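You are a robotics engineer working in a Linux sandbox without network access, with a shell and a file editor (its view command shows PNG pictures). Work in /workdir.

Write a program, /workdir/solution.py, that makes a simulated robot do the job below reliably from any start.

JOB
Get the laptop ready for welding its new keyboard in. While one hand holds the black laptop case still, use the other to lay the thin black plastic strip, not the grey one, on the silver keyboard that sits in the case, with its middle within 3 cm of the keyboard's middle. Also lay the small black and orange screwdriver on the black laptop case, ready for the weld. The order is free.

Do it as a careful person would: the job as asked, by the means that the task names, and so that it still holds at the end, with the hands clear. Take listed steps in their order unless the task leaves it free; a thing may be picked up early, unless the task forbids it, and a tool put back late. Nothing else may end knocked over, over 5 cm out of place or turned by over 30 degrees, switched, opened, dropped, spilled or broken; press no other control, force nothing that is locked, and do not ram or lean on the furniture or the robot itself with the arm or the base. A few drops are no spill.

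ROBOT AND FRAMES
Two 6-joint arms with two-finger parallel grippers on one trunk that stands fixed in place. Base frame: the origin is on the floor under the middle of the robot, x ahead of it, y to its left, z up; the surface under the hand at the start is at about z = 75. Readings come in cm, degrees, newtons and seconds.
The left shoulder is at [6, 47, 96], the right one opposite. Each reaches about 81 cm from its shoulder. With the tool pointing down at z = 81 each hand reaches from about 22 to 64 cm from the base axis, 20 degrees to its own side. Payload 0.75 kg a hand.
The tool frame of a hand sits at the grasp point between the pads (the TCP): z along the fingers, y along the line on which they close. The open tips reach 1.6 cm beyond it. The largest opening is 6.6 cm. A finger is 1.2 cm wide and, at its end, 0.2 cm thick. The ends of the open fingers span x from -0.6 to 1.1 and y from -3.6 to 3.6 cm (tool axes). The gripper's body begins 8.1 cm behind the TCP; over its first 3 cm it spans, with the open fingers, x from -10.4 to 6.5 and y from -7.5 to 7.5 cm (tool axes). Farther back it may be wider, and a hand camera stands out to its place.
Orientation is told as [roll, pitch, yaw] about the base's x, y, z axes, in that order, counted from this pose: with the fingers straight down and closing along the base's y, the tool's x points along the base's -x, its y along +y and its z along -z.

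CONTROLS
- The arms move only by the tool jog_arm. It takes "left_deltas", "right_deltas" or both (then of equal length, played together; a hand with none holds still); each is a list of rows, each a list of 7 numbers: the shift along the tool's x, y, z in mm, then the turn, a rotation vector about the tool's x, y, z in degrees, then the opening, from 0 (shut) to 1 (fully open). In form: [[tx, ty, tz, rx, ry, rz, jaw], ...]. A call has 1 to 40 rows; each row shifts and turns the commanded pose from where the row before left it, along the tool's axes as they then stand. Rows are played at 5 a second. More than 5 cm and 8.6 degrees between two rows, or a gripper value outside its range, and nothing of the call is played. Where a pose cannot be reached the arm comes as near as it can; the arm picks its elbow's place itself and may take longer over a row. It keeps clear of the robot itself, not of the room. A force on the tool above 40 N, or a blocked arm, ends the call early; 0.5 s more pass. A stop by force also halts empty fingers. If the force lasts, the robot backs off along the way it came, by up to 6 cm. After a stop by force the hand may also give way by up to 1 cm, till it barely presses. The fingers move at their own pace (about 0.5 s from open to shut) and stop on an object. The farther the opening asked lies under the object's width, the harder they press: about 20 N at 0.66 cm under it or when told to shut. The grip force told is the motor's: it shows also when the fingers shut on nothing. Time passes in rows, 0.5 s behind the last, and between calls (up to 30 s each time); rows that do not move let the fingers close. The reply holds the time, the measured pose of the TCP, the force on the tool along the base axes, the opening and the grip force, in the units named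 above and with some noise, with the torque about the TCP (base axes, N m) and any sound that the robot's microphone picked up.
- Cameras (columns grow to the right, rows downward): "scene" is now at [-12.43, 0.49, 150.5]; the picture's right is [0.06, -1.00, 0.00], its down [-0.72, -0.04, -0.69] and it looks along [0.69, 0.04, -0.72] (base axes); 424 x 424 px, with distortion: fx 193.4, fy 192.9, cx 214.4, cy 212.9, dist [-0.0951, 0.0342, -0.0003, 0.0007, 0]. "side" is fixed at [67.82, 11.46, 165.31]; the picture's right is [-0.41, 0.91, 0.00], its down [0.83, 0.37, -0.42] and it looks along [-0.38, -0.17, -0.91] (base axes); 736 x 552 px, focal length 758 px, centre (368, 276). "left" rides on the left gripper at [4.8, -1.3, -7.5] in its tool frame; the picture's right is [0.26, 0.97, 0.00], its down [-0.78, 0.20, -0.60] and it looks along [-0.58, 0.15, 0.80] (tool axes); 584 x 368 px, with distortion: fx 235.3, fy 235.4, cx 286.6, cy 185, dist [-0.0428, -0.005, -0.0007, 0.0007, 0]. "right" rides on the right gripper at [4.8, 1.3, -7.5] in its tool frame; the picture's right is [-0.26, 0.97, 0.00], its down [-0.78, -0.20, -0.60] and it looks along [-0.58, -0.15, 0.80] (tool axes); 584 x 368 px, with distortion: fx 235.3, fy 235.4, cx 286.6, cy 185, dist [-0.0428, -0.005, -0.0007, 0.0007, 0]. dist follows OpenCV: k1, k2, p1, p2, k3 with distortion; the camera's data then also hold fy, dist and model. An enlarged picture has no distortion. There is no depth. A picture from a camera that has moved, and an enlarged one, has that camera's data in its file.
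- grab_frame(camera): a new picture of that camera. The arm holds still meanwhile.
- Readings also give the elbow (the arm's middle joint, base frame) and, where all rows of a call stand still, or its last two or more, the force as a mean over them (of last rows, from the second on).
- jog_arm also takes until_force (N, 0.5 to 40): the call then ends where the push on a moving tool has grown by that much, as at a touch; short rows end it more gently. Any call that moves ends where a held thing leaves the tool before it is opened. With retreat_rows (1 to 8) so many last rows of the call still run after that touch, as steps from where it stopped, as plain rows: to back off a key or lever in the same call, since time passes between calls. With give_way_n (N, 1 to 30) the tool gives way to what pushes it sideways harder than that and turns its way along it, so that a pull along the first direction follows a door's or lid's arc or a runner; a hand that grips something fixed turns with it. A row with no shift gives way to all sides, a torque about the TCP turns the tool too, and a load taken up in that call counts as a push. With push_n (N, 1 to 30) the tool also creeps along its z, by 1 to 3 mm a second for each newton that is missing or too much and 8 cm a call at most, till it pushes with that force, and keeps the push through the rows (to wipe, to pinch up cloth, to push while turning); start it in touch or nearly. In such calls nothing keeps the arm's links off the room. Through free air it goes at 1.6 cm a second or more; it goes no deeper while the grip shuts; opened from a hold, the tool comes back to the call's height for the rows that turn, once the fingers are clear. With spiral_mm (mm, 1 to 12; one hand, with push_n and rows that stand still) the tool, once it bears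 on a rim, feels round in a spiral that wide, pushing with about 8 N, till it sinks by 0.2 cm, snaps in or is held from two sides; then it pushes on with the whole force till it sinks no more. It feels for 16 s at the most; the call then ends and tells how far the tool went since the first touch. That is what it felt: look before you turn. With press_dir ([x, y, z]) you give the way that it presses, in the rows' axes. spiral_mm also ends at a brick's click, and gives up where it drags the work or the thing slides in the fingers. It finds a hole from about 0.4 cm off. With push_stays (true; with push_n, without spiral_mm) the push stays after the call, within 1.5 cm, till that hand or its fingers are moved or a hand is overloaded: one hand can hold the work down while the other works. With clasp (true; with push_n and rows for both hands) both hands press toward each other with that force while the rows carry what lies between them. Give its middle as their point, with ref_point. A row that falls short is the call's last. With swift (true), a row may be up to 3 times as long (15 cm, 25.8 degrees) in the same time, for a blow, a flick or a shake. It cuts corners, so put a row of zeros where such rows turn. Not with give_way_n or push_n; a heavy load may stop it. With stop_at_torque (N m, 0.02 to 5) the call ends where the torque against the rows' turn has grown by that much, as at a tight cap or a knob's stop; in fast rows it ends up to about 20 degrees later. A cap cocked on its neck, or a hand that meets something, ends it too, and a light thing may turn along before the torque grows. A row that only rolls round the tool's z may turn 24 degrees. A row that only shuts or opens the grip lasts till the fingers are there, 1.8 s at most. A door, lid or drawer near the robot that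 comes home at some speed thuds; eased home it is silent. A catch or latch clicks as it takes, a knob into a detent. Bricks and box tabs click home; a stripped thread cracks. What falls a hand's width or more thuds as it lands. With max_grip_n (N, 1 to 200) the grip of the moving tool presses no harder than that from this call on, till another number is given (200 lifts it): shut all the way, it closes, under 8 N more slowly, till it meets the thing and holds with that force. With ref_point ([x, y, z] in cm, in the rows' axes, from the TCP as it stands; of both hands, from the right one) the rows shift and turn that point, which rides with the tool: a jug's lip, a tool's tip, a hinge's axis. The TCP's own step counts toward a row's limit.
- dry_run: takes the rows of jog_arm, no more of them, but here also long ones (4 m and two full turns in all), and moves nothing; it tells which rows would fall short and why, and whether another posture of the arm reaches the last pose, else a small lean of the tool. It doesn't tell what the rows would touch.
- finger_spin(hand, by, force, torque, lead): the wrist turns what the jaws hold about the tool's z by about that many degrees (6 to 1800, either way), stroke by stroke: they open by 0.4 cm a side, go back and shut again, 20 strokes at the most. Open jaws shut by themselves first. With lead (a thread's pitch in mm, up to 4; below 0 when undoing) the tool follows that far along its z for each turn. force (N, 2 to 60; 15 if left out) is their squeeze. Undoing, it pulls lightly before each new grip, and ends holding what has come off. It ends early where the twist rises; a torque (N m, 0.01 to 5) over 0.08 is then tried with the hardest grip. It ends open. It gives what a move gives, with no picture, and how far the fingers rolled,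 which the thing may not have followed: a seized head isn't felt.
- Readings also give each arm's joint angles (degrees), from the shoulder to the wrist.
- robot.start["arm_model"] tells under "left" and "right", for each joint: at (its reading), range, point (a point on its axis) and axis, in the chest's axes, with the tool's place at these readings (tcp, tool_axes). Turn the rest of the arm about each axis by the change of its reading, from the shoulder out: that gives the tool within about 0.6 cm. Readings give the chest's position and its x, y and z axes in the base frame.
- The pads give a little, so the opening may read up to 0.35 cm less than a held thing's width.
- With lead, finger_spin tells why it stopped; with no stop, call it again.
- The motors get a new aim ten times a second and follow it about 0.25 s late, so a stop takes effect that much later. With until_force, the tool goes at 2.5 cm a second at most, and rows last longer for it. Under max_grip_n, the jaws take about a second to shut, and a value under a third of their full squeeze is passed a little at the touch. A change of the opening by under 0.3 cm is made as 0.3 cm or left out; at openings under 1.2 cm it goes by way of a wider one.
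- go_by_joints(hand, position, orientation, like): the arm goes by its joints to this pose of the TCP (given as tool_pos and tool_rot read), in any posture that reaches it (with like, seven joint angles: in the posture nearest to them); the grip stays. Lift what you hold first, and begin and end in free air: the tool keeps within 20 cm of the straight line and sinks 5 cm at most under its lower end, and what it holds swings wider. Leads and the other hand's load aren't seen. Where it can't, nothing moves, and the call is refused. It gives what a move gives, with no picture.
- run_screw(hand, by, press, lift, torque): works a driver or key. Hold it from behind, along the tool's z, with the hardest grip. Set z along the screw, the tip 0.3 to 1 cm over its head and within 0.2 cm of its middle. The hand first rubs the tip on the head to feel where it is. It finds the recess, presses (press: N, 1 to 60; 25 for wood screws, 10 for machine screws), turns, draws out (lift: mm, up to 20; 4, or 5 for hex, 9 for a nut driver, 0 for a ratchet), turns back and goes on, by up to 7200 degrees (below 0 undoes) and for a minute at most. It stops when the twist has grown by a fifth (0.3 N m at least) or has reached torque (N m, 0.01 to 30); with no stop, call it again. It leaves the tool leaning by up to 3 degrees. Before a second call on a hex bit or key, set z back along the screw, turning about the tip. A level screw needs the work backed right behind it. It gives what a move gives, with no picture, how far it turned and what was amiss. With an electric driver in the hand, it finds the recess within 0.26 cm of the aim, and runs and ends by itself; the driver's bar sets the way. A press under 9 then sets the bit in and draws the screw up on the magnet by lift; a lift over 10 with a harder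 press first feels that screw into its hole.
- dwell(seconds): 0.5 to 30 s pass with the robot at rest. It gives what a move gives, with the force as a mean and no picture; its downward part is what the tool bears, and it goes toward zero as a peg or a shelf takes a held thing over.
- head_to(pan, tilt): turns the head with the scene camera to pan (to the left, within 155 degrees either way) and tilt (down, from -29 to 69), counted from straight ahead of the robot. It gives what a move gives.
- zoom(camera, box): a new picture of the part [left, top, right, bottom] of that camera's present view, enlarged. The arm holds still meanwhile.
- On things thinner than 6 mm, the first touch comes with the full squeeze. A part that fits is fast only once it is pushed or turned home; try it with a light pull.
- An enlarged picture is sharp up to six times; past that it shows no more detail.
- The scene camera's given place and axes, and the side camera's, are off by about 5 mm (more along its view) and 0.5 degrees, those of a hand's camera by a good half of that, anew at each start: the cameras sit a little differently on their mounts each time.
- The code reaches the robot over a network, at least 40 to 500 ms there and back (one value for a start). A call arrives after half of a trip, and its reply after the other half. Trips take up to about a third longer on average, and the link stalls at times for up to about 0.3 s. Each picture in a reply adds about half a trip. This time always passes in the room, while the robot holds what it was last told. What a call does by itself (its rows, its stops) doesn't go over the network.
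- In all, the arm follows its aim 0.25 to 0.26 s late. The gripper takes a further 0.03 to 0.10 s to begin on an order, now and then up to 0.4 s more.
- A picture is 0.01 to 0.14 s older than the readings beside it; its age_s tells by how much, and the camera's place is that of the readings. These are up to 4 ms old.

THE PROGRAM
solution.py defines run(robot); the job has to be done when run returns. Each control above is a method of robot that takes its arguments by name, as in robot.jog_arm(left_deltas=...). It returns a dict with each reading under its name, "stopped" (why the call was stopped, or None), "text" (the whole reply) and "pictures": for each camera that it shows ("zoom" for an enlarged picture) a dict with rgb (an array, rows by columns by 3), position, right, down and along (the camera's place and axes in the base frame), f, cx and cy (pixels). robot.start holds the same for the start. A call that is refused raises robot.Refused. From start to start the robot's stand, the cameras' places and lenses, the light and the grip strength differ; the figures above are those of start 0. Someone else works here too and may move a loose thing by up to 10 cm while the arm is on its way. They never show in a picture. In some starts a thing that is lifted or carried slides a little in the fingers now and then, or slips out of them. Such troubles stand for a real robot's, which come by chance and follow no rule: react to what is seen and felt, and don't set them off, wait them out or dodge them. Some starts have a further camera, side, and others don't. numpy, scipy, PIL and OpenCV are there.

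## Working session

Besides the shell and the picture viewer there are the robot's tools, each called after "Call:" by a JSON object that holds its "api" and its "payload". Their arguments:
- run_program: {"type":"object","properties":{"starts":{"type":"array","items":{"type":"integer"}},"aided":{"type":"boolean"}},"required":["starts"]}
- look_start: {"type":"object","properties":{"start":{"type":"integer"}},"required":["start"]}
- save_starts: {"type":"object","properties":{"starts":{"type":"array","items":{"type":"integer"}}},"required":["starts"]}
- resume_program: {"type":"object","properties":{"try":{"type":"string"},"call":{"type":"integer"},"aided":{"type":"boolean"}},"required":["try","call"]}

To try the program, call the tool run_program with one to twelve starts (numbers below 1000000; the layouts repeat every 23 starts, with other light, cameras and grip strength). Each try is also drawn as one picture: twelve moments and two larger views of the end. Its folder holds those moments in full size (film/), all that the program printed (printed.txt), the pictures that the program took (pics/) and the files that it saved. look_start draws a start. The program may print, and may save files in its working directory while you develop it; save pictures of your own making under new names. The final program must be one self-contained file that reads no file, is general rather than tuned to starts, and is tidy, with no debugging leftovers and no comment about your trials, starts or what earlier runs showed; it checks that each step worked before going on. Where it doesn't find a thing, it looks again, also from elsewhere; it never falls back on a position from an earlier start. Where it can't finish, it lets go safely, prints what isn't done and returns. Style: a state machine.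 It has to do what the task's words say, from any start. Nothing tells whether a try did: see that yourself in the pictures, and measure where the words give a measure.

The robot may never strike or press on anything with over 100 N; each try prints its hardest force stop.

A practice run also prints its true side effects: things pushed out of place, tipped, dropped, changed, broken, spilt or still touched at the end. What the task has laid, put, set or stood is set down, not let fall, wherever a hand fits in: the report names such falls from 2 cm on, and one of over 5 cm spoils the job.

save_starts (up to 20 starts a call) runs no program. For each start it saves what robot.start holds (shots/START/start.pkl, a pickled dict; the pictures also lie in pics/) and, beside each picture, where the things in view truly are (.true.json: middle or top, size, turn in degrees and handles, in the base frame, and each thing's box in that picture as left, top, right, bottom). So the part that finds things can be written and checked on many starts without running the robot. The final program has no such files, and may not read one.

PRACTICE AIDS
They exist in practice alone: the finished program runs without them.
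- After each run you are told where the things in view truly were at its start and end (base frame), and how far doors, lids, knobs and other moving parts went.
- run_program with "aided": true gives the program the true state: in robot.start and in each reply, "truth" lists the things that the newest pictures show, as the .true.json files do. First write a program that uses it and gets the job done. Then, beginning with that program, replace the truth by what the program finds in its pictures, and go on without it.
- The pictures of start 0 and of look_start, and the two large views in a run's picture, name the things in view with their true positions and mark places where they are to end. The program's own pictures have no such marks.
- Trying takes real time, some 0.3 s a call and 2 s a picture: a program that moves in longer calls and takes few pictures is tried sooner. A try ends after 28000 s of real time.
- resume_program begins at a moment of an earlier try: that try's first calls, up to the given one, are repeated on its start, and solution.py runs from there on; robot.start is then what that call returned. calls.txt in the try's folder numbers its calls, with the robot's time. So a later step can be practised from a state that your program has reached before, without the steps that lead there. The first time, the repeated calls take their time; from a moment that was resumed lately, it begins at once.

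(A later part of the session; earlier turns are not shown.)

```bash
cd /workdir && cat src/3_arm.py
```

```text
# ---------------------------------------------------------------- the robot

class Link:
    """The robot's controls, with the newest readings kept at hand."""

    def __init__(self, robot):
        self.robot = robot
        self.readings = robot.start

    def act(self, control, **arguments):
        try:
            self.readings = getattr(self.robot, control)(**arguments)
        except self.robot.Refused as refusal:
            raise Setback(f"{control} was refused: {refusal}")
        if self.readings["stopped"]:
            raise Setback(f"{control} was stopped: {self.readings['stopped']}")

    def look(self, camera):
        return View(self.robot.grab_frame(camera=camera)["pictures"][camera])

    def look_closer(self, camera, box):
        return View(self.robot.zoom(camera=camera, box=box)["pictures"]["zoom"])


class Kinematics:
    """One arm's chain of six joints, from the model that the robot gives."""

    def __init__(self, start, side):
        model = start["arm_model"][side]
        chest_axes, chest = np.array(start["chest axes"]).T, np.array(start["chest position"])
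        self.real = [index for index, axis in enumerate(model["axis"]) if np.any(axis)]
        self.home = np.array(model["at"])[self.real]
        self.ranges = np.array(model["range"])[self.real]
        self.points = np.array(model["point"])[self.real] @ chest_axes.T + chest
        axes = np.array(model["axis"])[self.real] @ chest_axes.T
        self.axes = axes / np.linalg.norm(axes, axis=1, keepdims=True)
        self.tcp = chest_axes @ model["tcp"] + chest
        self.tool = Rotation.from_matrix(chest_axes @ np.array(model["tool_axes"]).T).as_matrix()
        self.shoulder, elbow, wrist = self.points[[1, 2, 4]]
        self.span = np.linalg.norm(elbow - self.shoulder) + np.linalg.norm(wrist - elbow)
        self.hand_length = np.linalg.norm(self.tcp - wrist)

    def forward(self, joints):
        """The TCP, the tool's axes and the Jacobian."""
        turn, shift, points, axes = np.eye(3), np.zeros(3), [], []
        for point, axis, angle in zip(self.points, self.axes, joints - self.home):
            points.append(turn @ point + shift)
            axes.append(turn @ axis)
            turn = turn @ cv2.Rodrigues(axis * np.radians(angle))[0]
            shift = points[-1] - turn @ point
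        tcp, axes = turn @ self.tcp + shift, np.array(axes)
        return tcp, turn @ self.tool, np.vstack([np.radians(np.cross(axes, tcp - np.array(points)).T), axes.T])

    def inverse(self, tcp, axes, joints):
        """The joint angles for a pose, close to the given ones; None where there are none."""
        for _ in range(30):
            at, at_axes, jacobian = self.forward(joints)
            miss = np.r_[tcp - at, turn_of(axes @ at_axes.T)]
            if np.abs(miss).max() < 0.002:
                in_range = np.all((joints > self.ranges[:, 0] + 2) & (joints < self.ranges[:, 1] - 2))
                return joints if in_range else None
            change = np.linalg.solve(jacobian.T @ jacobian + 1e-5 * np.eye(6), jacobian.T @ miss)
            joints = joints + change * min(1.0, 15 / np.abs(change).max())
        return None

    def line(self, joints, tcp, axes, step):
        """The joint angles along a straight line to a pose; None where it cannot be followed."""
        first, first_axes, _ = self.forward(joints)
        turn = turn_of(axes @ first_axes.T)
        count = int(max(np.linalg.norm(tcp - first) / step, np.linalg.norm(turn) / 6)) + 1
        path = [joints]
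        for part in np.linspace(0, 1, count + 1)[1:]:
            joints = self.inverse(first + part * (tcp - first), turn_by(part * turn) @ first_axes, joints)
            if joints is None or np.abs(joints - path[-1]).max() > 35:
                return None
            path.append(joints)
        return path

    def stretch(self, tcp, axes):
        """How much of the arm's span a pose takes."""
        return np.linalg.norm(tcp - self.hand_length * axes[:, 2] - self.shoulder) / self.span


class Arm:
    """One arm, steered by the point between its fingertips and by the tool's true axes."""

    # How far a joint's command has to come back before friction lets the joint follow.
    SLACK = np.array([0.25, 2.3, 1.2, 0.5, 0.6, 0.4])
    MAX_STRETCH = 0.955

    def __init__(self, link, side):
        self.link, self.side = link, side
        self.outward = 1 if side == "left" else -1
        self.kinematics = Kinematics(link.readings, side)
        self.jaw = 1.0
        self.directions = np.zeros(6)       # the way each joint last went
        self.correction = np.eye(3)         # from the tool's axes as read to the true ones
        self.camera_shift = np.zeros(3)     # of the camera on its mount, in the tool's axes

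    def reading(self, name):
        return np.array(self.link.readings[f"{self.side}_{name}"])

    @property
    def joints(self):
        return self.reading("joint angles")[self.kinematics.real]

    @property
    def axes(self):
        return self.correction @ tool_axes(*self.reading("tool_rot"))

    @property
    def tip(self):
        return self.reading("tool_pos") + TIP_LENGTH * self.axes[:, 2]

    @property
    def opening(self):
        return float(self.reading("grip_width"))

    @property
    def pressing(self):
        return bool(self.link.readings.get(f"{self.side}_still pressing with"))

    def as_read(self, tip, axes):
        return tip - TIP_LENGTH * axes[:, 2], self.correction.T @ axes

    def can_follow(self, route):
        """Whether the arm gets to these poses (tip, axes) in turn, clear of the platform and not stretched out."""
        for tip, axes in route:
            outline = tip + (HAND_OUTLINE - [0, 0, TIP_LENGTH]) @ axes.T
            if np.all(outline[:, ::2] < PLATFORM_CORNER, axis=1).any():
                return False
        poses = [self.as_read(*pose) for pose in route]
        if max(self.kinematics.stretch(*pose) for pose in poses) > self.MAX_STRETCH:
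            return False
        path = [self.joints]
        for pose in poses:
            path = path and self.kinematics.line(path[-1], *pose, step=4.0)
        return bool(path)

    def play(self, rows, **options):
        for first in range(0, len(rows), 40):
            self.link.act("jog_arm", **{f"{self.side}_deltas": rows[first:first + 40]}, **options)

    def still_rows(self, count):
        return [[0.0] * 6 + [self.jaw]] * count

    def rows_between(self, joints, next_joints):
        tcp, axes, _ = self.kinematics.forward(joints)
        next_tcp, next_axes, _ = self.kinematics.forward(next_joints)
        shift, turn = next_tcp - tcp, turn_of(axes.T @ next_axes)
        count = int(max(np.linalg.norm(shift) / 4.5, np.linalg.norm(turn) / 8)) + 1
        return [[*(10 * (axes @ turn_by(turn * row / count)).T @ shift / count).tolist(),
                 *(turn / count).tolist(), self.jaw] for row in range(count)]

    def follow(self, path):
        """Play a path of joint angles, taking up the slack of each joint that turns back."""
        commands, turned_at = [path[0] + self.directions * self.SLACK / 2], path[0]
        for joints in path[1:]:
            moved = np.abs(joints - turned_at) > 0.15
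            self.directions = np.where(moved, np.sign(joints - turned_at), self.directions)
            turned_at = np.where(moved, joints, turned_at)
            commands.append(joints + self.directions * self.SLACK / 2)
        self.play([row for pair in zip(commands, commands[1:]) for row in self.rows_between(*pair)])

    def move(self, tip, axes, step=2.5):
        """Go in a straight line, by step cm a row."""
        path = self.kinematics.line(self.joints, *self.as_read(tip, axes), step)
        if path is None:
            raise Setback(f"the {self.side} arm does not reach its aim")
        self.follow(path)

    def nudge(self, shift, axes):
        """Shift the fingertips a little and turn them about the vertical, by the smooth-running wrist alone."""
        wrist = self.kinematics.forward(self.joints)[2][:, 3:]
        tip_motion = wrist[:3] + np.cross(np.radians(wrist[3:].T), TIP_LENGTH * self.axes[:, 2]).T
        change = np.linalg.lstsq(np.vstack([tip_motion[:2], wrist[5]]),
                                 np.r_[shift[:2], turn_of(axes @ self.axes.T)[2]], rcond=1e-3)[0]
        self.follow([self.joints, self.joints + np.r_[0, 0, 0, np.clip(change, -6, 6)]])

    def settle(self, tip, axes, within=0.5, step=2.5):
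        """Move, and correct until the readings are within so many cm of the aim."""
        for _ in range(5):
            if np.linalg.norm(tip - self.tip) < within and angle_between(axes, self.axes) < 1 + 2 * within:
                return
            self.move(tip, axes, step)
        if np.linalg.norm(tip - self.tip) > within + 1.0:
            raise Setback(f"the {self.side} arm does not get to its aim")

    def rise_to(self, height):
        if self.tip[2] < height - 0.5:
            self.settle(np.r_[self.tip[:2], height], self.axes, within=0.8, step=1.0)

    def ease_up(self, distance):
        """Rise by this little distance: only the shoulder turns, in small steps, until it has broken free."""
        height = self.tip[2] + distance
        step = 0.25 / self.kinematics.forward(self.joints)[2][2, 1] * np.eye(6)[1]
        for _ in range(20):
            if self.tip[2] >= height:
                return
            self.follow([self.joints, self.joints + step])
        raise Setback(f"the {self.side} hand does not rise")

    def park(self):
        self.rise_to(WORK_Z + 8.0)
        self.jaw = 1.0
        self.settle(np.array([28.0, self.outward * 33.0, WORK_Z + 19.0]), tool_axes(), within=2.5, step=3.5)

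    def set_opening(self, opening, **options):
        self.jaw = opening / FULL_OPENING
        self.play(self.still_rows(3), **options)

    def press_down(self, force, **options):
        """Creep down until the hand bears on something; it goes straight if it was last on its way down."""
        down = (tool_axes(*self.reading("tool_rot")).T @ -UP).tolist()
        for _ in range(4):
            height = self.tip[2]
            self.play(self.still_rows(int(np.ceil(36 / force))), push_n=force, press_dir=down, **options)
            if height - self.tip[2] < 0.15:
                return
        raise Setback(f"the {self.side} hand finds nothing to rest on")

    def look(self, keyboard, spread):
        """The hand camera's view, after bringing the corrections of the tool's pose up to date."""
        view, tcp, axes = self.link.look(self.side), self.reading("tool_pos"), tool_axes(*self.reading("tool_rot"))
        view.place += axes @ self.camera_shift
        view.turn_about(self.correction, tcp)
        turn = orientation_error(view, keyboard, spread)
        view.turn_about(turn, tcp)
        self.correction = turn @ self.correction
        return view

    def calibrate_camera(self, view):
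        """Shift the camera on its mount so that the fingertips appear where they are."""
        offset = fingertip_offset(view, self.reading("tool_pos"), self.axes, self.opening)
        if offset is not None:
            self.camera_shift -= offset
```

```bash
cd /workdir && cat src/4_job.py
```

```text
# ---------------------------------------------------------------- the job

@dataclass(frozen=True)
class Item:
    """A thing to be laid down: how it is recognised, how it is gripped and where it belongs."""
    name: str
    pattern: Callable           # for a hand camera right above it
    least_score: float
    opening: float              # of the fingers round it
    precision: float            # with which they have to be centred on it
    widths: tuple               # the least and the most that they read when they hold it
    grip_force: float
    grip_lift: float            # of the fingertips above what it lies on, so that they pinch nothing else
    shifts: tuple               # grip points along it, best first
    best_pitch: float
    roll_cost: float            # how badly it takes fingertips at unequal heights
    goal: float                 # from the keyboard's middle towards the palm rest
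    goal_leans: tuple           # of the hand, away from the palm rest, as it sets it down; best first
    tolerance: tuple            # of its place, along and across the keyboard


STRIP = Item(name="black strip", pattern=strip_outline_pattern, least_score=0.26,
             opening=3.0, precision=0.18, widths=(1.45, 2.0), grip_force=12, grip_lift=0.0,
             shifts=(0, 2.4, -2.4, 1.2, -1.2), best_pitch=20, roll_cost=4.0,
             goal=0.0, goal_leans=(0,), tolerance=(2.3, 2.3))
SCREWDRIVER = Item(name="screwdriver", pattern=handle_pattern, least_score=0.05,
                   opening=4.6, precision=0.4, widths=(1.6, 2.9), grip_force=20, grip_lift=0.35,
                   shifts=(0, 0.8), best_pitch=5, roll_cost=2.5,
                   goal=10.0, goal_leans=(10, 16, 22), tolerance=(7.0, 3.0))
ITEMS = (STRIP, SCREWDRIVER)


@dataclass(frozen=True)
class Grip:
    """Where along a thing the fingers take it, and how the hand leans across it and along it."""
    shift: float
    roll: float
    pitch: float
    goal_lean: float

    def pose(self, spot, lift):
        """The point between the fingertips, so high above the work, and the tool's axes."""
        lean = Rotation.from_euler("yxz", [self.pitch, self.roll, spot.yaw], degrees=True)
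        return np.r_[spot.point(self.shift, 0)[:2], WORK_Z + lift], lean.as_matrix() @ TOOL_DOWN


@dataclass
class Finding:
    """An item and the keyboard, as one view shows them."""
    spot: Spot
    keyboard: Spot
    view: View

    @property
    def on_keyboard(self):
        return self.keyboard.local(self.spot.centre)


class State(Enum):
    SURVEY = auto()
    HOLD_CASE = auto()
    APPROACH = auto()
    ALIGN = auto()
    TAKE = auto()
    CARRY = auto()
    SET_DOWN = auto()
    RECOVER = auto()
    END = auto()


class Job:
    MAX_ATTEMPTS = 7
    MAX_SETBACKS = 16
    SIGHT_LIFT, HOVER_LIFT, CLOSE_LIFT, CARRY_LIFT = 10.0, 5.0, 1.6, 2.5    # of the fingertips

    def __init__(self, robot):
        self.link = Link(robot)
        self.arms = [Arm(self.link, "left"), Arm(self.link, "right")]
        self.overview = View(robot.start["pictures"]["scene"])
        self.attempts = dict.fromkeys(ITEMS, 0)
        self.setbacks = self.misses = 0
        self.open_items = list(ITEMS)
        self.laid_with_case_held = False
        self.main_view = self.backdrop = self.finding = None
        self.scene_error = np.zeros(3)      # from where the scene camera sees a thing to where a hand finds it
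        self.keyboard = self.item = self.spot = self.grip = self.worker = self.holder = None

    def run(self):
        steps = {State.SURVEY: self.survey, State.HOLD_CASE: self.hold_case, State.APPROACH: self.approach,
                 State.ALIGN: self.align, State.TAKE: self.take, State.CARRY: self.carry,
                 State.SET_DOWN: self.set_down, State.RECOVER: self.recover}
        state = State.SURVEY
        while state is not State.END:
            try:
                state = steps[state]()
            except Setback as setback:
                print(f"{state.name}: {setback}")
                self.setbacks += 1
                self.misses += 1
                state = State.RECOVER if self.setbacks <= self.MAX_SETBACKS + 2 else State.END
        for item in self.open_items:
            print(f"Not done: the {item.name} is not seen in its place.")
        if not self.open_items:
            print("Done: the strip lies on the keyboard and the screwdriver on the case.")

    # ---- finding things

    def scene_view(self, point):
        height, width = self.overview.rgb.shape[:2]
        half = int(0.37 * self.overview.lens[0, 0])
        column, row = np.clip(self.overview.pixel(point), half, [width - half, height - half]).astype(int).tolist()
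        return self.link.look_closer("scene", [column - half, row - half, column + half, row + half])

    def viewpoints(self):
        """Views of the work area: the scene camera's first, then further ones for what it misses."""
        self.main_view = self.scene_view(WORK_AREA)
        yield self.main_view
        for side in (1, -1):
            yield self.scene_view(WORK_AREA + [8.0, side * 18.0, 0.0])
        for arm in self.arms:
            arm.settle(WORK_AREA + [0.0, arm.outward * 14.0, 20.0], tool_axes(0, 20, arm.outward * 90), within=2.0)
            view = arm.look(self.keyboard or Spot(WORK_AREA, 0.0), spread=4.5)
            arm.park()
            yield view

    def find_strip(self, view, keyboard, screwdriver):
        """Once the strip has been seen, it is told from other dark things by what has changed since."""
        if self.backdrop and view is self.main_view:
            changes = view.dark_changes(self.backdrop.view)
            if screwdriver:
                changes = changes.painted(screwdriver, HANDLE_SIZE[0] + 3, HANDLE_SIZE[1] + 2, 255)
            spot = search(changes, dark_bar_pattern, 15, keyboard.centre, 35, ANY_YAW, 0.15)
            if spot.score > 0.25:
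                return spot
        masked = view
        for end in (-1, 1):                 # the narrow ends of the case's frame look like the strip
            frame = Spot(keyboard.point(end * (KEYBOARD_SIZE[0] / 2 + 2.5), 0), keyboard.yaw)
            masked = masked.painted(frame, 5, 2 * KEYBOARD_SIZE[1], 0)
        spot = search(masked, black_strip_pattern, 12, keyboard.centre, 35, ANY_YAW, 0.15)
        if spot.score < 0.3:
            return None
        if self.backdrop:
            place = self.backdrop.keyboard.point(*keyboard.local(spot.centre))
            if match(self.backdrop.view, black_strip_pattern, 12, place, 2.5, ANY_YAW, 0.15).score > 0.2:
                return None                 # it lay there while the strip was elsewhere
        elif view is self.main_view:
            self.backdrop = Finding(spot, keyboard, view.painted(spot, STRIP_SIZE[0] + 1.3, STRIP_SIZE[1] + 1.2, 255))
        return spot

    def find_items(self):
        """For each item that is found: its place, the keyboard's place and the view that shows both."""
        found = {}
        for view in self.viewpoints():
            keyboard = search(view, keyboard_pattern, 36, WORK_AREA, 25, np.arange(-180, 180, 5), 0.4)
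            if keyboard.score < 0.25:
                continue
            screwdriver = search(view, handle_pattern, 13, np.r_[keyboard.centre[:2], HANDLE_Z], 40, ANY_YAW, 0.15)
            if screwdriver.score < 0.15:
                screwdriver = None
            for item, spot in ((STRIP, self.find_strip(view, keyboard, screwdriver)), (SCREWDRIVER, screwdriver)):
                if spot:
                    found.setdefault(item, Finding(spot, keyboard, view))
            if len(found) == len(ITEMS):
                break
        return found

    def is_done(self, item, finding):
        if np.linalg.norm((finding.on_keyboard - [0, item.goal]) / item.tolerance) > 1:
            return False
        if item is STRIP:
            return self.laid_with_case_held
        return abs(heading(finding.spot.yaw) @ heading(finding.keyboard.yaw)) > np.cos(np.radians(20))

    def sight_case(self, arm):
        """Look down on the case with a hand's camera: that shows how the hand truly stands.

        The keyboard and the item are shifted to where this hand has to look for them.
        """
        outward = self.keyboard.yaw + (0 if arm.outward * heading(self.keyboard.yaw)[1] > 0 else 180)
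        arm.jaw = STRIP.opening / FULL_OPENING
        arm.settle(self.keyboard.centre + self.SIGHT_LIFT * UP, tool_axes(0, 28, outward), within=2.0)
        view = arm.look(self.keyboard, spread=4.5)
        shift, agreement = case_shift(self.finding.view, view, self.finding.keyboard, 4.0)
        if agreement < 0.1:
            raise Setback("the case is not where it was seen")
        arm.calibrate_camera(view)
        self.keyboard, self.spot = self.finding.keyboard.shifted(shift), self.finding.spot.shifted(shift)
        if self.finding.view is self.main_view:
            self.scene_error = shift

    # ---- planning

    def goal_pose(self, spot, grip, lift):
        """The hand above the item's goal, where it is to lie lengthwise, turned the shorter way."""
        turn = (self.keyboard.yaw - spot.yaw + 90) % 180 - 90
        goal = Spot(self.keyboard.point(0, self.item.goal), spot.yaw + turn)
        roll = grip.goal_lean * np.sign(heading(goal.yaw) @ heading(self.keyboard.yaw))
        return replace(grip, roll=roll).pose(goal, lift)

    def carry_route(self, spot, grip):
        """A low way to the goal, clear of the flat lead at the keyboard's end; it turns only over the keyboard."""
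        route = [self.goal_pose(spot, grip, self.CARRY_LIFT)]
        along, across = self.keyboard.local(spot.centre)
        if across < -KEYBOARD_SIZE[1] / 4:
            entry = self.keyboard.point(np.clip(along, -4, 4), -KEYBOARD_SIZE[1] / 4)
            route.insert(0, grip.pose(Spot(entry, spot.yaw), self.CARRY_LIFT))
        return route

    def feasible(self, arm, spot, grip):
        return arm.can_follow([grip.pose(spot, self.HOVER_LIFT), grip.pose(spot, -0.7),
                               *self.carry_route(spot, grip), self.goal_pose(spot, grip, 0.0)])

    def plan_grip(self, arms, spots):
        """The best grip within reach, as (arm, spot, grip); after each miss another point is preferred."""
        item = self.item
        wanted_shift = item.shifts[self.misses % len(item.shifts)]

        def cost(option):
            grip = option[2]
            body_low = 2 * max(abs(grip.pitch) - 25, 0)
            camera_low = 30 if grip.pitch < 0 else 0
            return (abs(grip.pitch - item.best_pitch) + body_low + camera_low + item.roll_cost * abs(grip.roll)
                    + 12 * abs(grip.shift - wanted_shift) + 2 * grip.goal_lean)

        grips = [Grip(*values)
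                 for values in product(item.shifts, range(-24, 25, 3), range(-30, 36, 5), item.goal_leans)]
        for option in sorted(product(arms, spots, grips), key=cost):
            if self.feasible(*option):
                return option
        raise Setback(f"the {item.name} is out of reach")

    # ---- states

    def survey(self):
        """With the hands out of the way, see what is in place and choose what to do next."""
        for arm in self.arms:
            arm.park()
        found = self.find_items()
        self.open_items = [item for item in ITEMS if item not in found or not self.is_done(item, found[item])]
        candidates = [item for item in self.open_items if item in found and self.attempts[item] < self.MAX_ATTEMPTS]
        if not candidates or self.setbacks >= self.MAX_SETBACKS:
            return State.END
        in_the_way = SCREWDRIVER in candidates and abs(found[SCREWDRIVER].on_keyboard[1]) < KEYBOARD_SIZE[1] / 2 + 1
        self.item = SCREWDRIVER if in_the_way else candidates[0]
        self.attempts[self.item] += 1
        if not self.finding or level_distance(self.finding.spot.centre, found[self.item].spot.centre) > 2.0:
            self.misses = 0
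        self.finding = found[self.item]
        self.keyboard, spot = self.finding.keyboard.shifted(self.scene_error), self.finding.spot.shifted(self.scene_error)
        self.worker, spot, _ = self.plan_grip(self.arms, [spot, Spot(spot.centre, spot.yaw + 180)])
        self.finding.spot.yaw = spot.yaw
        print(f"The {self.worker.side} hand goes for the {self.item.name}.")
        return State.HOLD_CASE if self.item is STRIP else State.APPROACH

    def hold_case(self):
        """Press the other hand's shut fingers on the palm rest, and leave them there."""
        self.holder = arm = next(arm for arm in self.arms if arm is not self.worker)
        self.sight_case(arm)
        outward = 9.0 if SCREWDRIVER in self.open_items else 13.0
        point = self.keyboard.point(outward * np.sign(arm.outward * heading(self.keyboard.yaw)[1]),
                                    KEYBOARD_SIZE[1] / 2 + 2.5)
        axes = tool_axes(-12 * arm.outward, 0, 0)
        if not arm.can_follow([(point, axes)]):
            raise Setback("the palm rest is out of reach")
        arm.jaw = 0.0
        arm.settle(point + 8.0 * UP, axes, within=1.0)
        arm.move(point + 1.8 * UP, axes, step=1.5)
        arm.press_down(5, push_stays=True)
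        if not arm.pressing or abs(arm.tip[2] - WORK_Z) > 1.2 or level_distance(arm.tip, point) > 1.5:
            raise Setback("the holding hand does not rest on the case")
        shift, agreement = case_shift(self.main_view, self.scene_view(WORK_AREA), self.finding.keyboard, 4.0)
        if agreement < 0.4 or np.linalg.norm(shift) > 1.0:
            raise Setback("the case has moved")
        return State.APPROACH

    def approach(self):
        self.sight_case(self.worker)
        self.worker.jaw = self.item.opening / FULL_OPENING
        return State.ALIGN

    def find_below_hand(self, reach, turn):
        """Find the item anew, within so many cm and degrees of where it is thought to lie."""
        view = self.worker.look(self.keyboard, spread=1.0)
        yaws = self.spot.yaw + np.arange(-turn, turn + 1, 3)
        self.spot = search(view, self.item.pattern, 13, self.spot.centre, reach, yaws, 0.06)
        if self.spot.score < self.item.least_score:
            raise Setback(f"the {self.item.name} is not where it was seen")

    def align(self):
        """Bring the open fingers down over the item, looking anew at each step."""
        arm, item = self.worker, self.item
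        self.grip = self.plan_grip([arm], [self.spot])[2]
        arm.settle(*self.grip.pose(self.spot, self.HOVER_LIFT), within=0.8)
        self.find_below_hand(reach=2.5, turn=15)
        if not self.feasible(arm, self.spot, self.grip):
            self.grip = self.plan_grip([arm], [self.spot])[2]
        for _ in range(7):
            tip, axes = self.grip.pose(self.spot, self.CLOSE_LIFT)
            along, across = self.spot.local(arm.tip) - self.spot.local(tip)
            if arm.tip[2] > tip[2] + 1.5:
                arm.move(tip, axes, step=0.8)
            elif max(abs(along), abs(across)) > 1.2:
                arm.settle(*self.grip.pose(self.spot, self.HOVER_LIFT), within=0.8)
            elif abs(across) > item.precision or abs(turn_of(axes @ arm.axes.T)[2]) > 3:
                arm.nudge(-across * heading(self.spot.yaw + 90), axes)
            else:
                return State.TAKE
            self.find_below_hand(reach=1.5, turn=6)
        raise Setback(f"the fingers do not come to rest over the {item.name}")

    def take(self):
        """Lower the fingertips to what the item lies on, grip it and lift it.

        The hand gives way as it shuts, so that a finger caught on a ridge of the mat does no harm.
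        """
        arm, item = self.worker, self.item
        arm.press_down(2)
        arm.ease_up(item.grip_lift - item.opening / 2 * abs(arm.axes[2, 1]))
        arm.set_opening(0.0, max_grip_n=item.grip_force, give_way_n=1)
        if not self.holds_item() and (self.misses + 1) % len(item.shifts):
            print(f"The fingers missed the {item.name} and try another point.")
            self.misses += 1
            arm.set_opening(item.opening)
            arm.rise_to(WORK_Z + self.HOVER_LIFT)
            return State.ALIGN
        self.check_grip()
        arm.rise_to(WORK_Z + self.CARRY_LIFT)
        self.check_grip()
        return State.CARRY

    def holds_item(self):
        least, most = self.item.widths
        return least < self.worker.opening < most

    def check_grip(self):
        if not self.holds_item():
            raise Setback(f"the fingers, {self.worker.opening:.2f} cm apart, do not hold the {self.item.name}")

    def carry(self):
        for pose in self.carry_route(self.spot, self.grip):
            self.worker.settle(*pose, within=0.8, step=1.5)
            self.check_grip()
        return State.SET_DOWN

    def set_down(self):
        """With the case still held, lower the item until it or the fingers touch, let go and withdraw."""
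        if self.holder and not self.holder.pressing:
            self.holder.press_down(5, push_stays=True)
        self.worker.move(*self.goal_pose(self.spot, self.grip, 1.0), step=0.5)
        self.let_go()
        self.withdraw()
        return State.SURVEY

    def let_go(self):
        """Open the working hand, after lowering it to a touch if it holds anything."""
        if self.worker.opening > 0.15:
            self.worker.press_down(2)
        if self.item is STRIP:
            self.laid_with_case_held = self.holder.pressing
        self.worker.set_opening(self.item.opening)

    def withdraw(self):
        for arm in filter(None, (self.worker, self.holder)):
            arm.park()
        self.worker = self.holder = None

    def recover(self):
        """Set down whatever the fingers hold, where they are, and withdraw."""
        try:
            if self.worker and self.worker.jaw == 0.0:
                self.let_go()
            self.withdraw()
        except Setback:
            if self.holder:
                self.holder.rise_to(WORK_Z + 5.0)       # a blocked holding hand stops the other one too
            raise
        return State.SURVEY


def run(robot):
    Job(robot).run()
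```

```bash
cd /workdir && cat src/9_dev.py src/drop_hook.py summ.py ed.py show.sh a3.py; ls runs | tail -20; ./build.sh dev src/drop_hook.py
```

```text
# ---- development wrapper
import sys as _sys, pickle as _pickle, traceback as _tb
_run = run
class _Spy:
    def __init__(s, robot):
        s._r = robot; s.start = robot.start; s.Refused = robot.Refused; s.log = []
    def __getattr__(s, name):
        f = getattr(s._r, name)
        def g(**kw):
            fr = _sys._getframe(1); names = []
            while fr and len(names) < 8:
                names.append(fr.f_code.co_name); fr = fr.f_back
            r = f(**kw)
            s.log.append(dict(name=name, kw=kw, r=r, stack=names))
            n = len(s.log)
            if name == 'jog_arm':
                h = 'left' if 'left_deltas' in kw else 'right'
                o = {k: v for k, v in kw.items() if 'deltas' not in k and k != 'press_dir'}
                st = [x for x in names if x not in ('act', 'play', 'run', '_run')][:3]
                _dbg(f"#{n} t={r['time']} {'<'.join(st)} {h[0]} n={len(kw[h+'_deltas'])} p={r[h+'_tool_pos']} r={r[h+'_tool_rot']} F={r[h+'_ft_force']} w={r[h+'_grip_width']} {o or ''} {r['stopped'] or ''}")
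            else:
                _dbg(f"#{n} {name} {kw}")
            return r
        return g
_out = None
def _dbg(*a):
    _out.write(' '.join(map(str, a)) + '\n'); _out.flush()
_search, _print = search, print
def print(*a):
    _print(*a); _dbg('>>', *a)
def search(view, pattern, *a):
    sp = _search(view, pattern, *a); _dbg(f"   {pattern.__name__} {sp.centre.round(2)} yaw={sp.yaw:.1f} s={sp.score:.2f}"); return sp
_cs = case_shift
def case_shift(*a):
    r = _cs(*a); _dbg(f"   case_shift {r[0].round(2)} {r[1]:.2f}"); return r
_move, _look, _plan = Arm.move, Arm.look, Job.plan_grip
def _m(self, tip, axes, step=2.5):
    _move(self, tip, axes, step); _dbg(f"      aim {tip.round(2)} miss {(self.tip-tip).round(2)} {turn_of(self.axes@axes.T).round(1)}")
def _l(self, keyboard, spread):
    v = _look(self, keyboard, spread); _dbg(f"   E={turn_of(self.correction).round(1)} shift={self.camera_shift.round(2)}"); return v
def _p(self, arms, spots):
    r = _plan(self, arms, spots); _dbg('   plan', r[0].side, round(r[1].yaw), r[2]); return r
Arm.move, Arm.look, Job.plan_grip = _m, _l, _p
def run(robot):
    global _out
    _out = open('out.txt', 'w'); spy = _Spy(robot)
    try:
        _run(spy)
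    except Exception:
        _dbg(_tb.format_exc()); _print(_tb.format_exc()[-600:])
    _pickle.dump((robot.start, spy.log), open('log.pkl', 'wb'))

# ---- dev: let the strip / screwdriver go at some point of the first carry
_carry = Job.carry
DROP = {STRIP: True, SCREWDRIVER: True}
def _c(self):
    if DROP.get(self.item) and self.attempts[self.item] == 1:
        rng = np.random.default_rng(int(abs(self.link.robot.start['left_tool_pos'][0]) * 1000) + len(self.item.name))
        f = rng.uniform(0.1, 0.55)
        route = [(self.worker.tip, self.worker.axes)] + self.carry_route(self.spot, self.grip)
        f *= len(route) - 1; k = int(f); f -= k
        for pose in route[1:k+1]: self.worker.settle(*pose, within=0.8, step=1.5)
        (a, A), (b, B) = route[k], route[k+1]
        self.worker.move(a + f * (b - a), turn_by(f * turn_of(B @ A.T)) @ A, step=1.5)
        self.worker.set_opening(self.item.opening)
        self.worker.set_opening(0.0)
        raise Setback(f'DEV drop at {k+f:.2f}')
    return _carry(self)
Job.carry = _c
import sys,re,glob
for run in sys.argv[1:]:
  for f in sorted(glob.glob(f'runs/{run}*/out.txt')):
    print('==',f.split('/')[1]); out=[]
    for l in open(f):
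        l=l.strip()
        if l.startswith('>>'):
            if 'goes for' in l: out.append('\n'+l.split()[2][0].upper()+':'+l.split()[-1][:5])
            else: out.append('['+l[3:70]+']')
        elif 'strip_outline' in l or 'dark_bar' in l or 'black_strip' in l:
            k={'s':'o','d':'d','b':'b'}[l[0]]; m=re.search(r'\[ *(\S+) +(\S+) .*yaw=(\S+) s=(\S+)',l)
            out.append(f'{k}{m[4][1:]}'+(f'({float(m[1]):.1f},{float(m[2]):.1f},{float(m[3])%180:.0f})' if k!='o' else ''))
        elif 'handle_pat' in l: out.append('h'+l[-3:])
        elif 'case_shift' in l: out.append('c'+l[-3:])
        elif 'nudge' in l: out.append('N')
        elif l.startswith('plan'): m=re.search(r'shift=(\S+), roll=(\S+), pitch=(\S+), goal_lean=(\d+)',l); out.append(f'P({m[1]},{m[2]},{m[3]})') if not out or not out[-1].startswith('P') else 0
        elif 'set_opening<take' in l and 'max_grip' in l: out.append('W'+re.search(r' w=(\S+)',l)[1]+'@'+re.search(r'p=\[.*?, .*?, (.*?)\]',l)[1])
        elif 'Traceback' in l or 'Error' in l: out.append(l)
    print(' '.join(out))
def sub(path, *pairs):
    s=open(path).read()
    for a,b in zip(pairs[::2],pairs[1::2]):
        assert s.count(a)==1,(s.count(a),a)
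        s=s.replace(a,b)
    open(path,'w').write(s)
def between(path,a,b,new):
    s=open(path).read(); i=s.index(a); j=s.index(b,i) if b else len(s)
    open(path,'w').write(s[:i]+new+s[j:])
#!/bin/bash
# compact view: show.sh run [from] [to]
grep -v -e '^      aim' -e 'move<_m<settle' -e 'E=\[' -e keyboard_pattern -e grab_frame -e ' zoom ' runs/$1/out.txt | sed -e 's/<<module>//; s/{.*}//; s/ t=[0-9.]*//; s/_pattern//' | cut -c1-170 | sed -n "${2:-1},${3:-200}p"
import pickle,sys
from sheet import sheet
exec(open('src/1_head.py').read()+open('src/2_vision.py').read())
def pics(run,ns):
    st,L=pickle.load(open(f'runs/{run}/log.pkl','rb'))
    return [list(L[n-1]['r']['pictures'].values())[0] for n in ns]
if __name__=='__main__':
    ims=[];lab=[]
    for a in sys.argv[3:]:
        run,ns=a.split(':'); ns=[int(x) for x in ns.split(',')]
        ims+=[p['rgb'] for p in pics(run,ns)]; lab+=[f'{run} #{n}' for n in ns]
    sheet(ims,int(sys.argv[1]),'v/a.png',lab,float(sys.argv[2]))
008_start7
008_start8
008_start9
009_start0
010_start0
010_start7
011_start7
012_start2
012_start4
012_start7
013_start7
014_start10
014_start11
014_start12
014_start13
015_start12
015_start14
015_start15
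015_start16
015_start17
```

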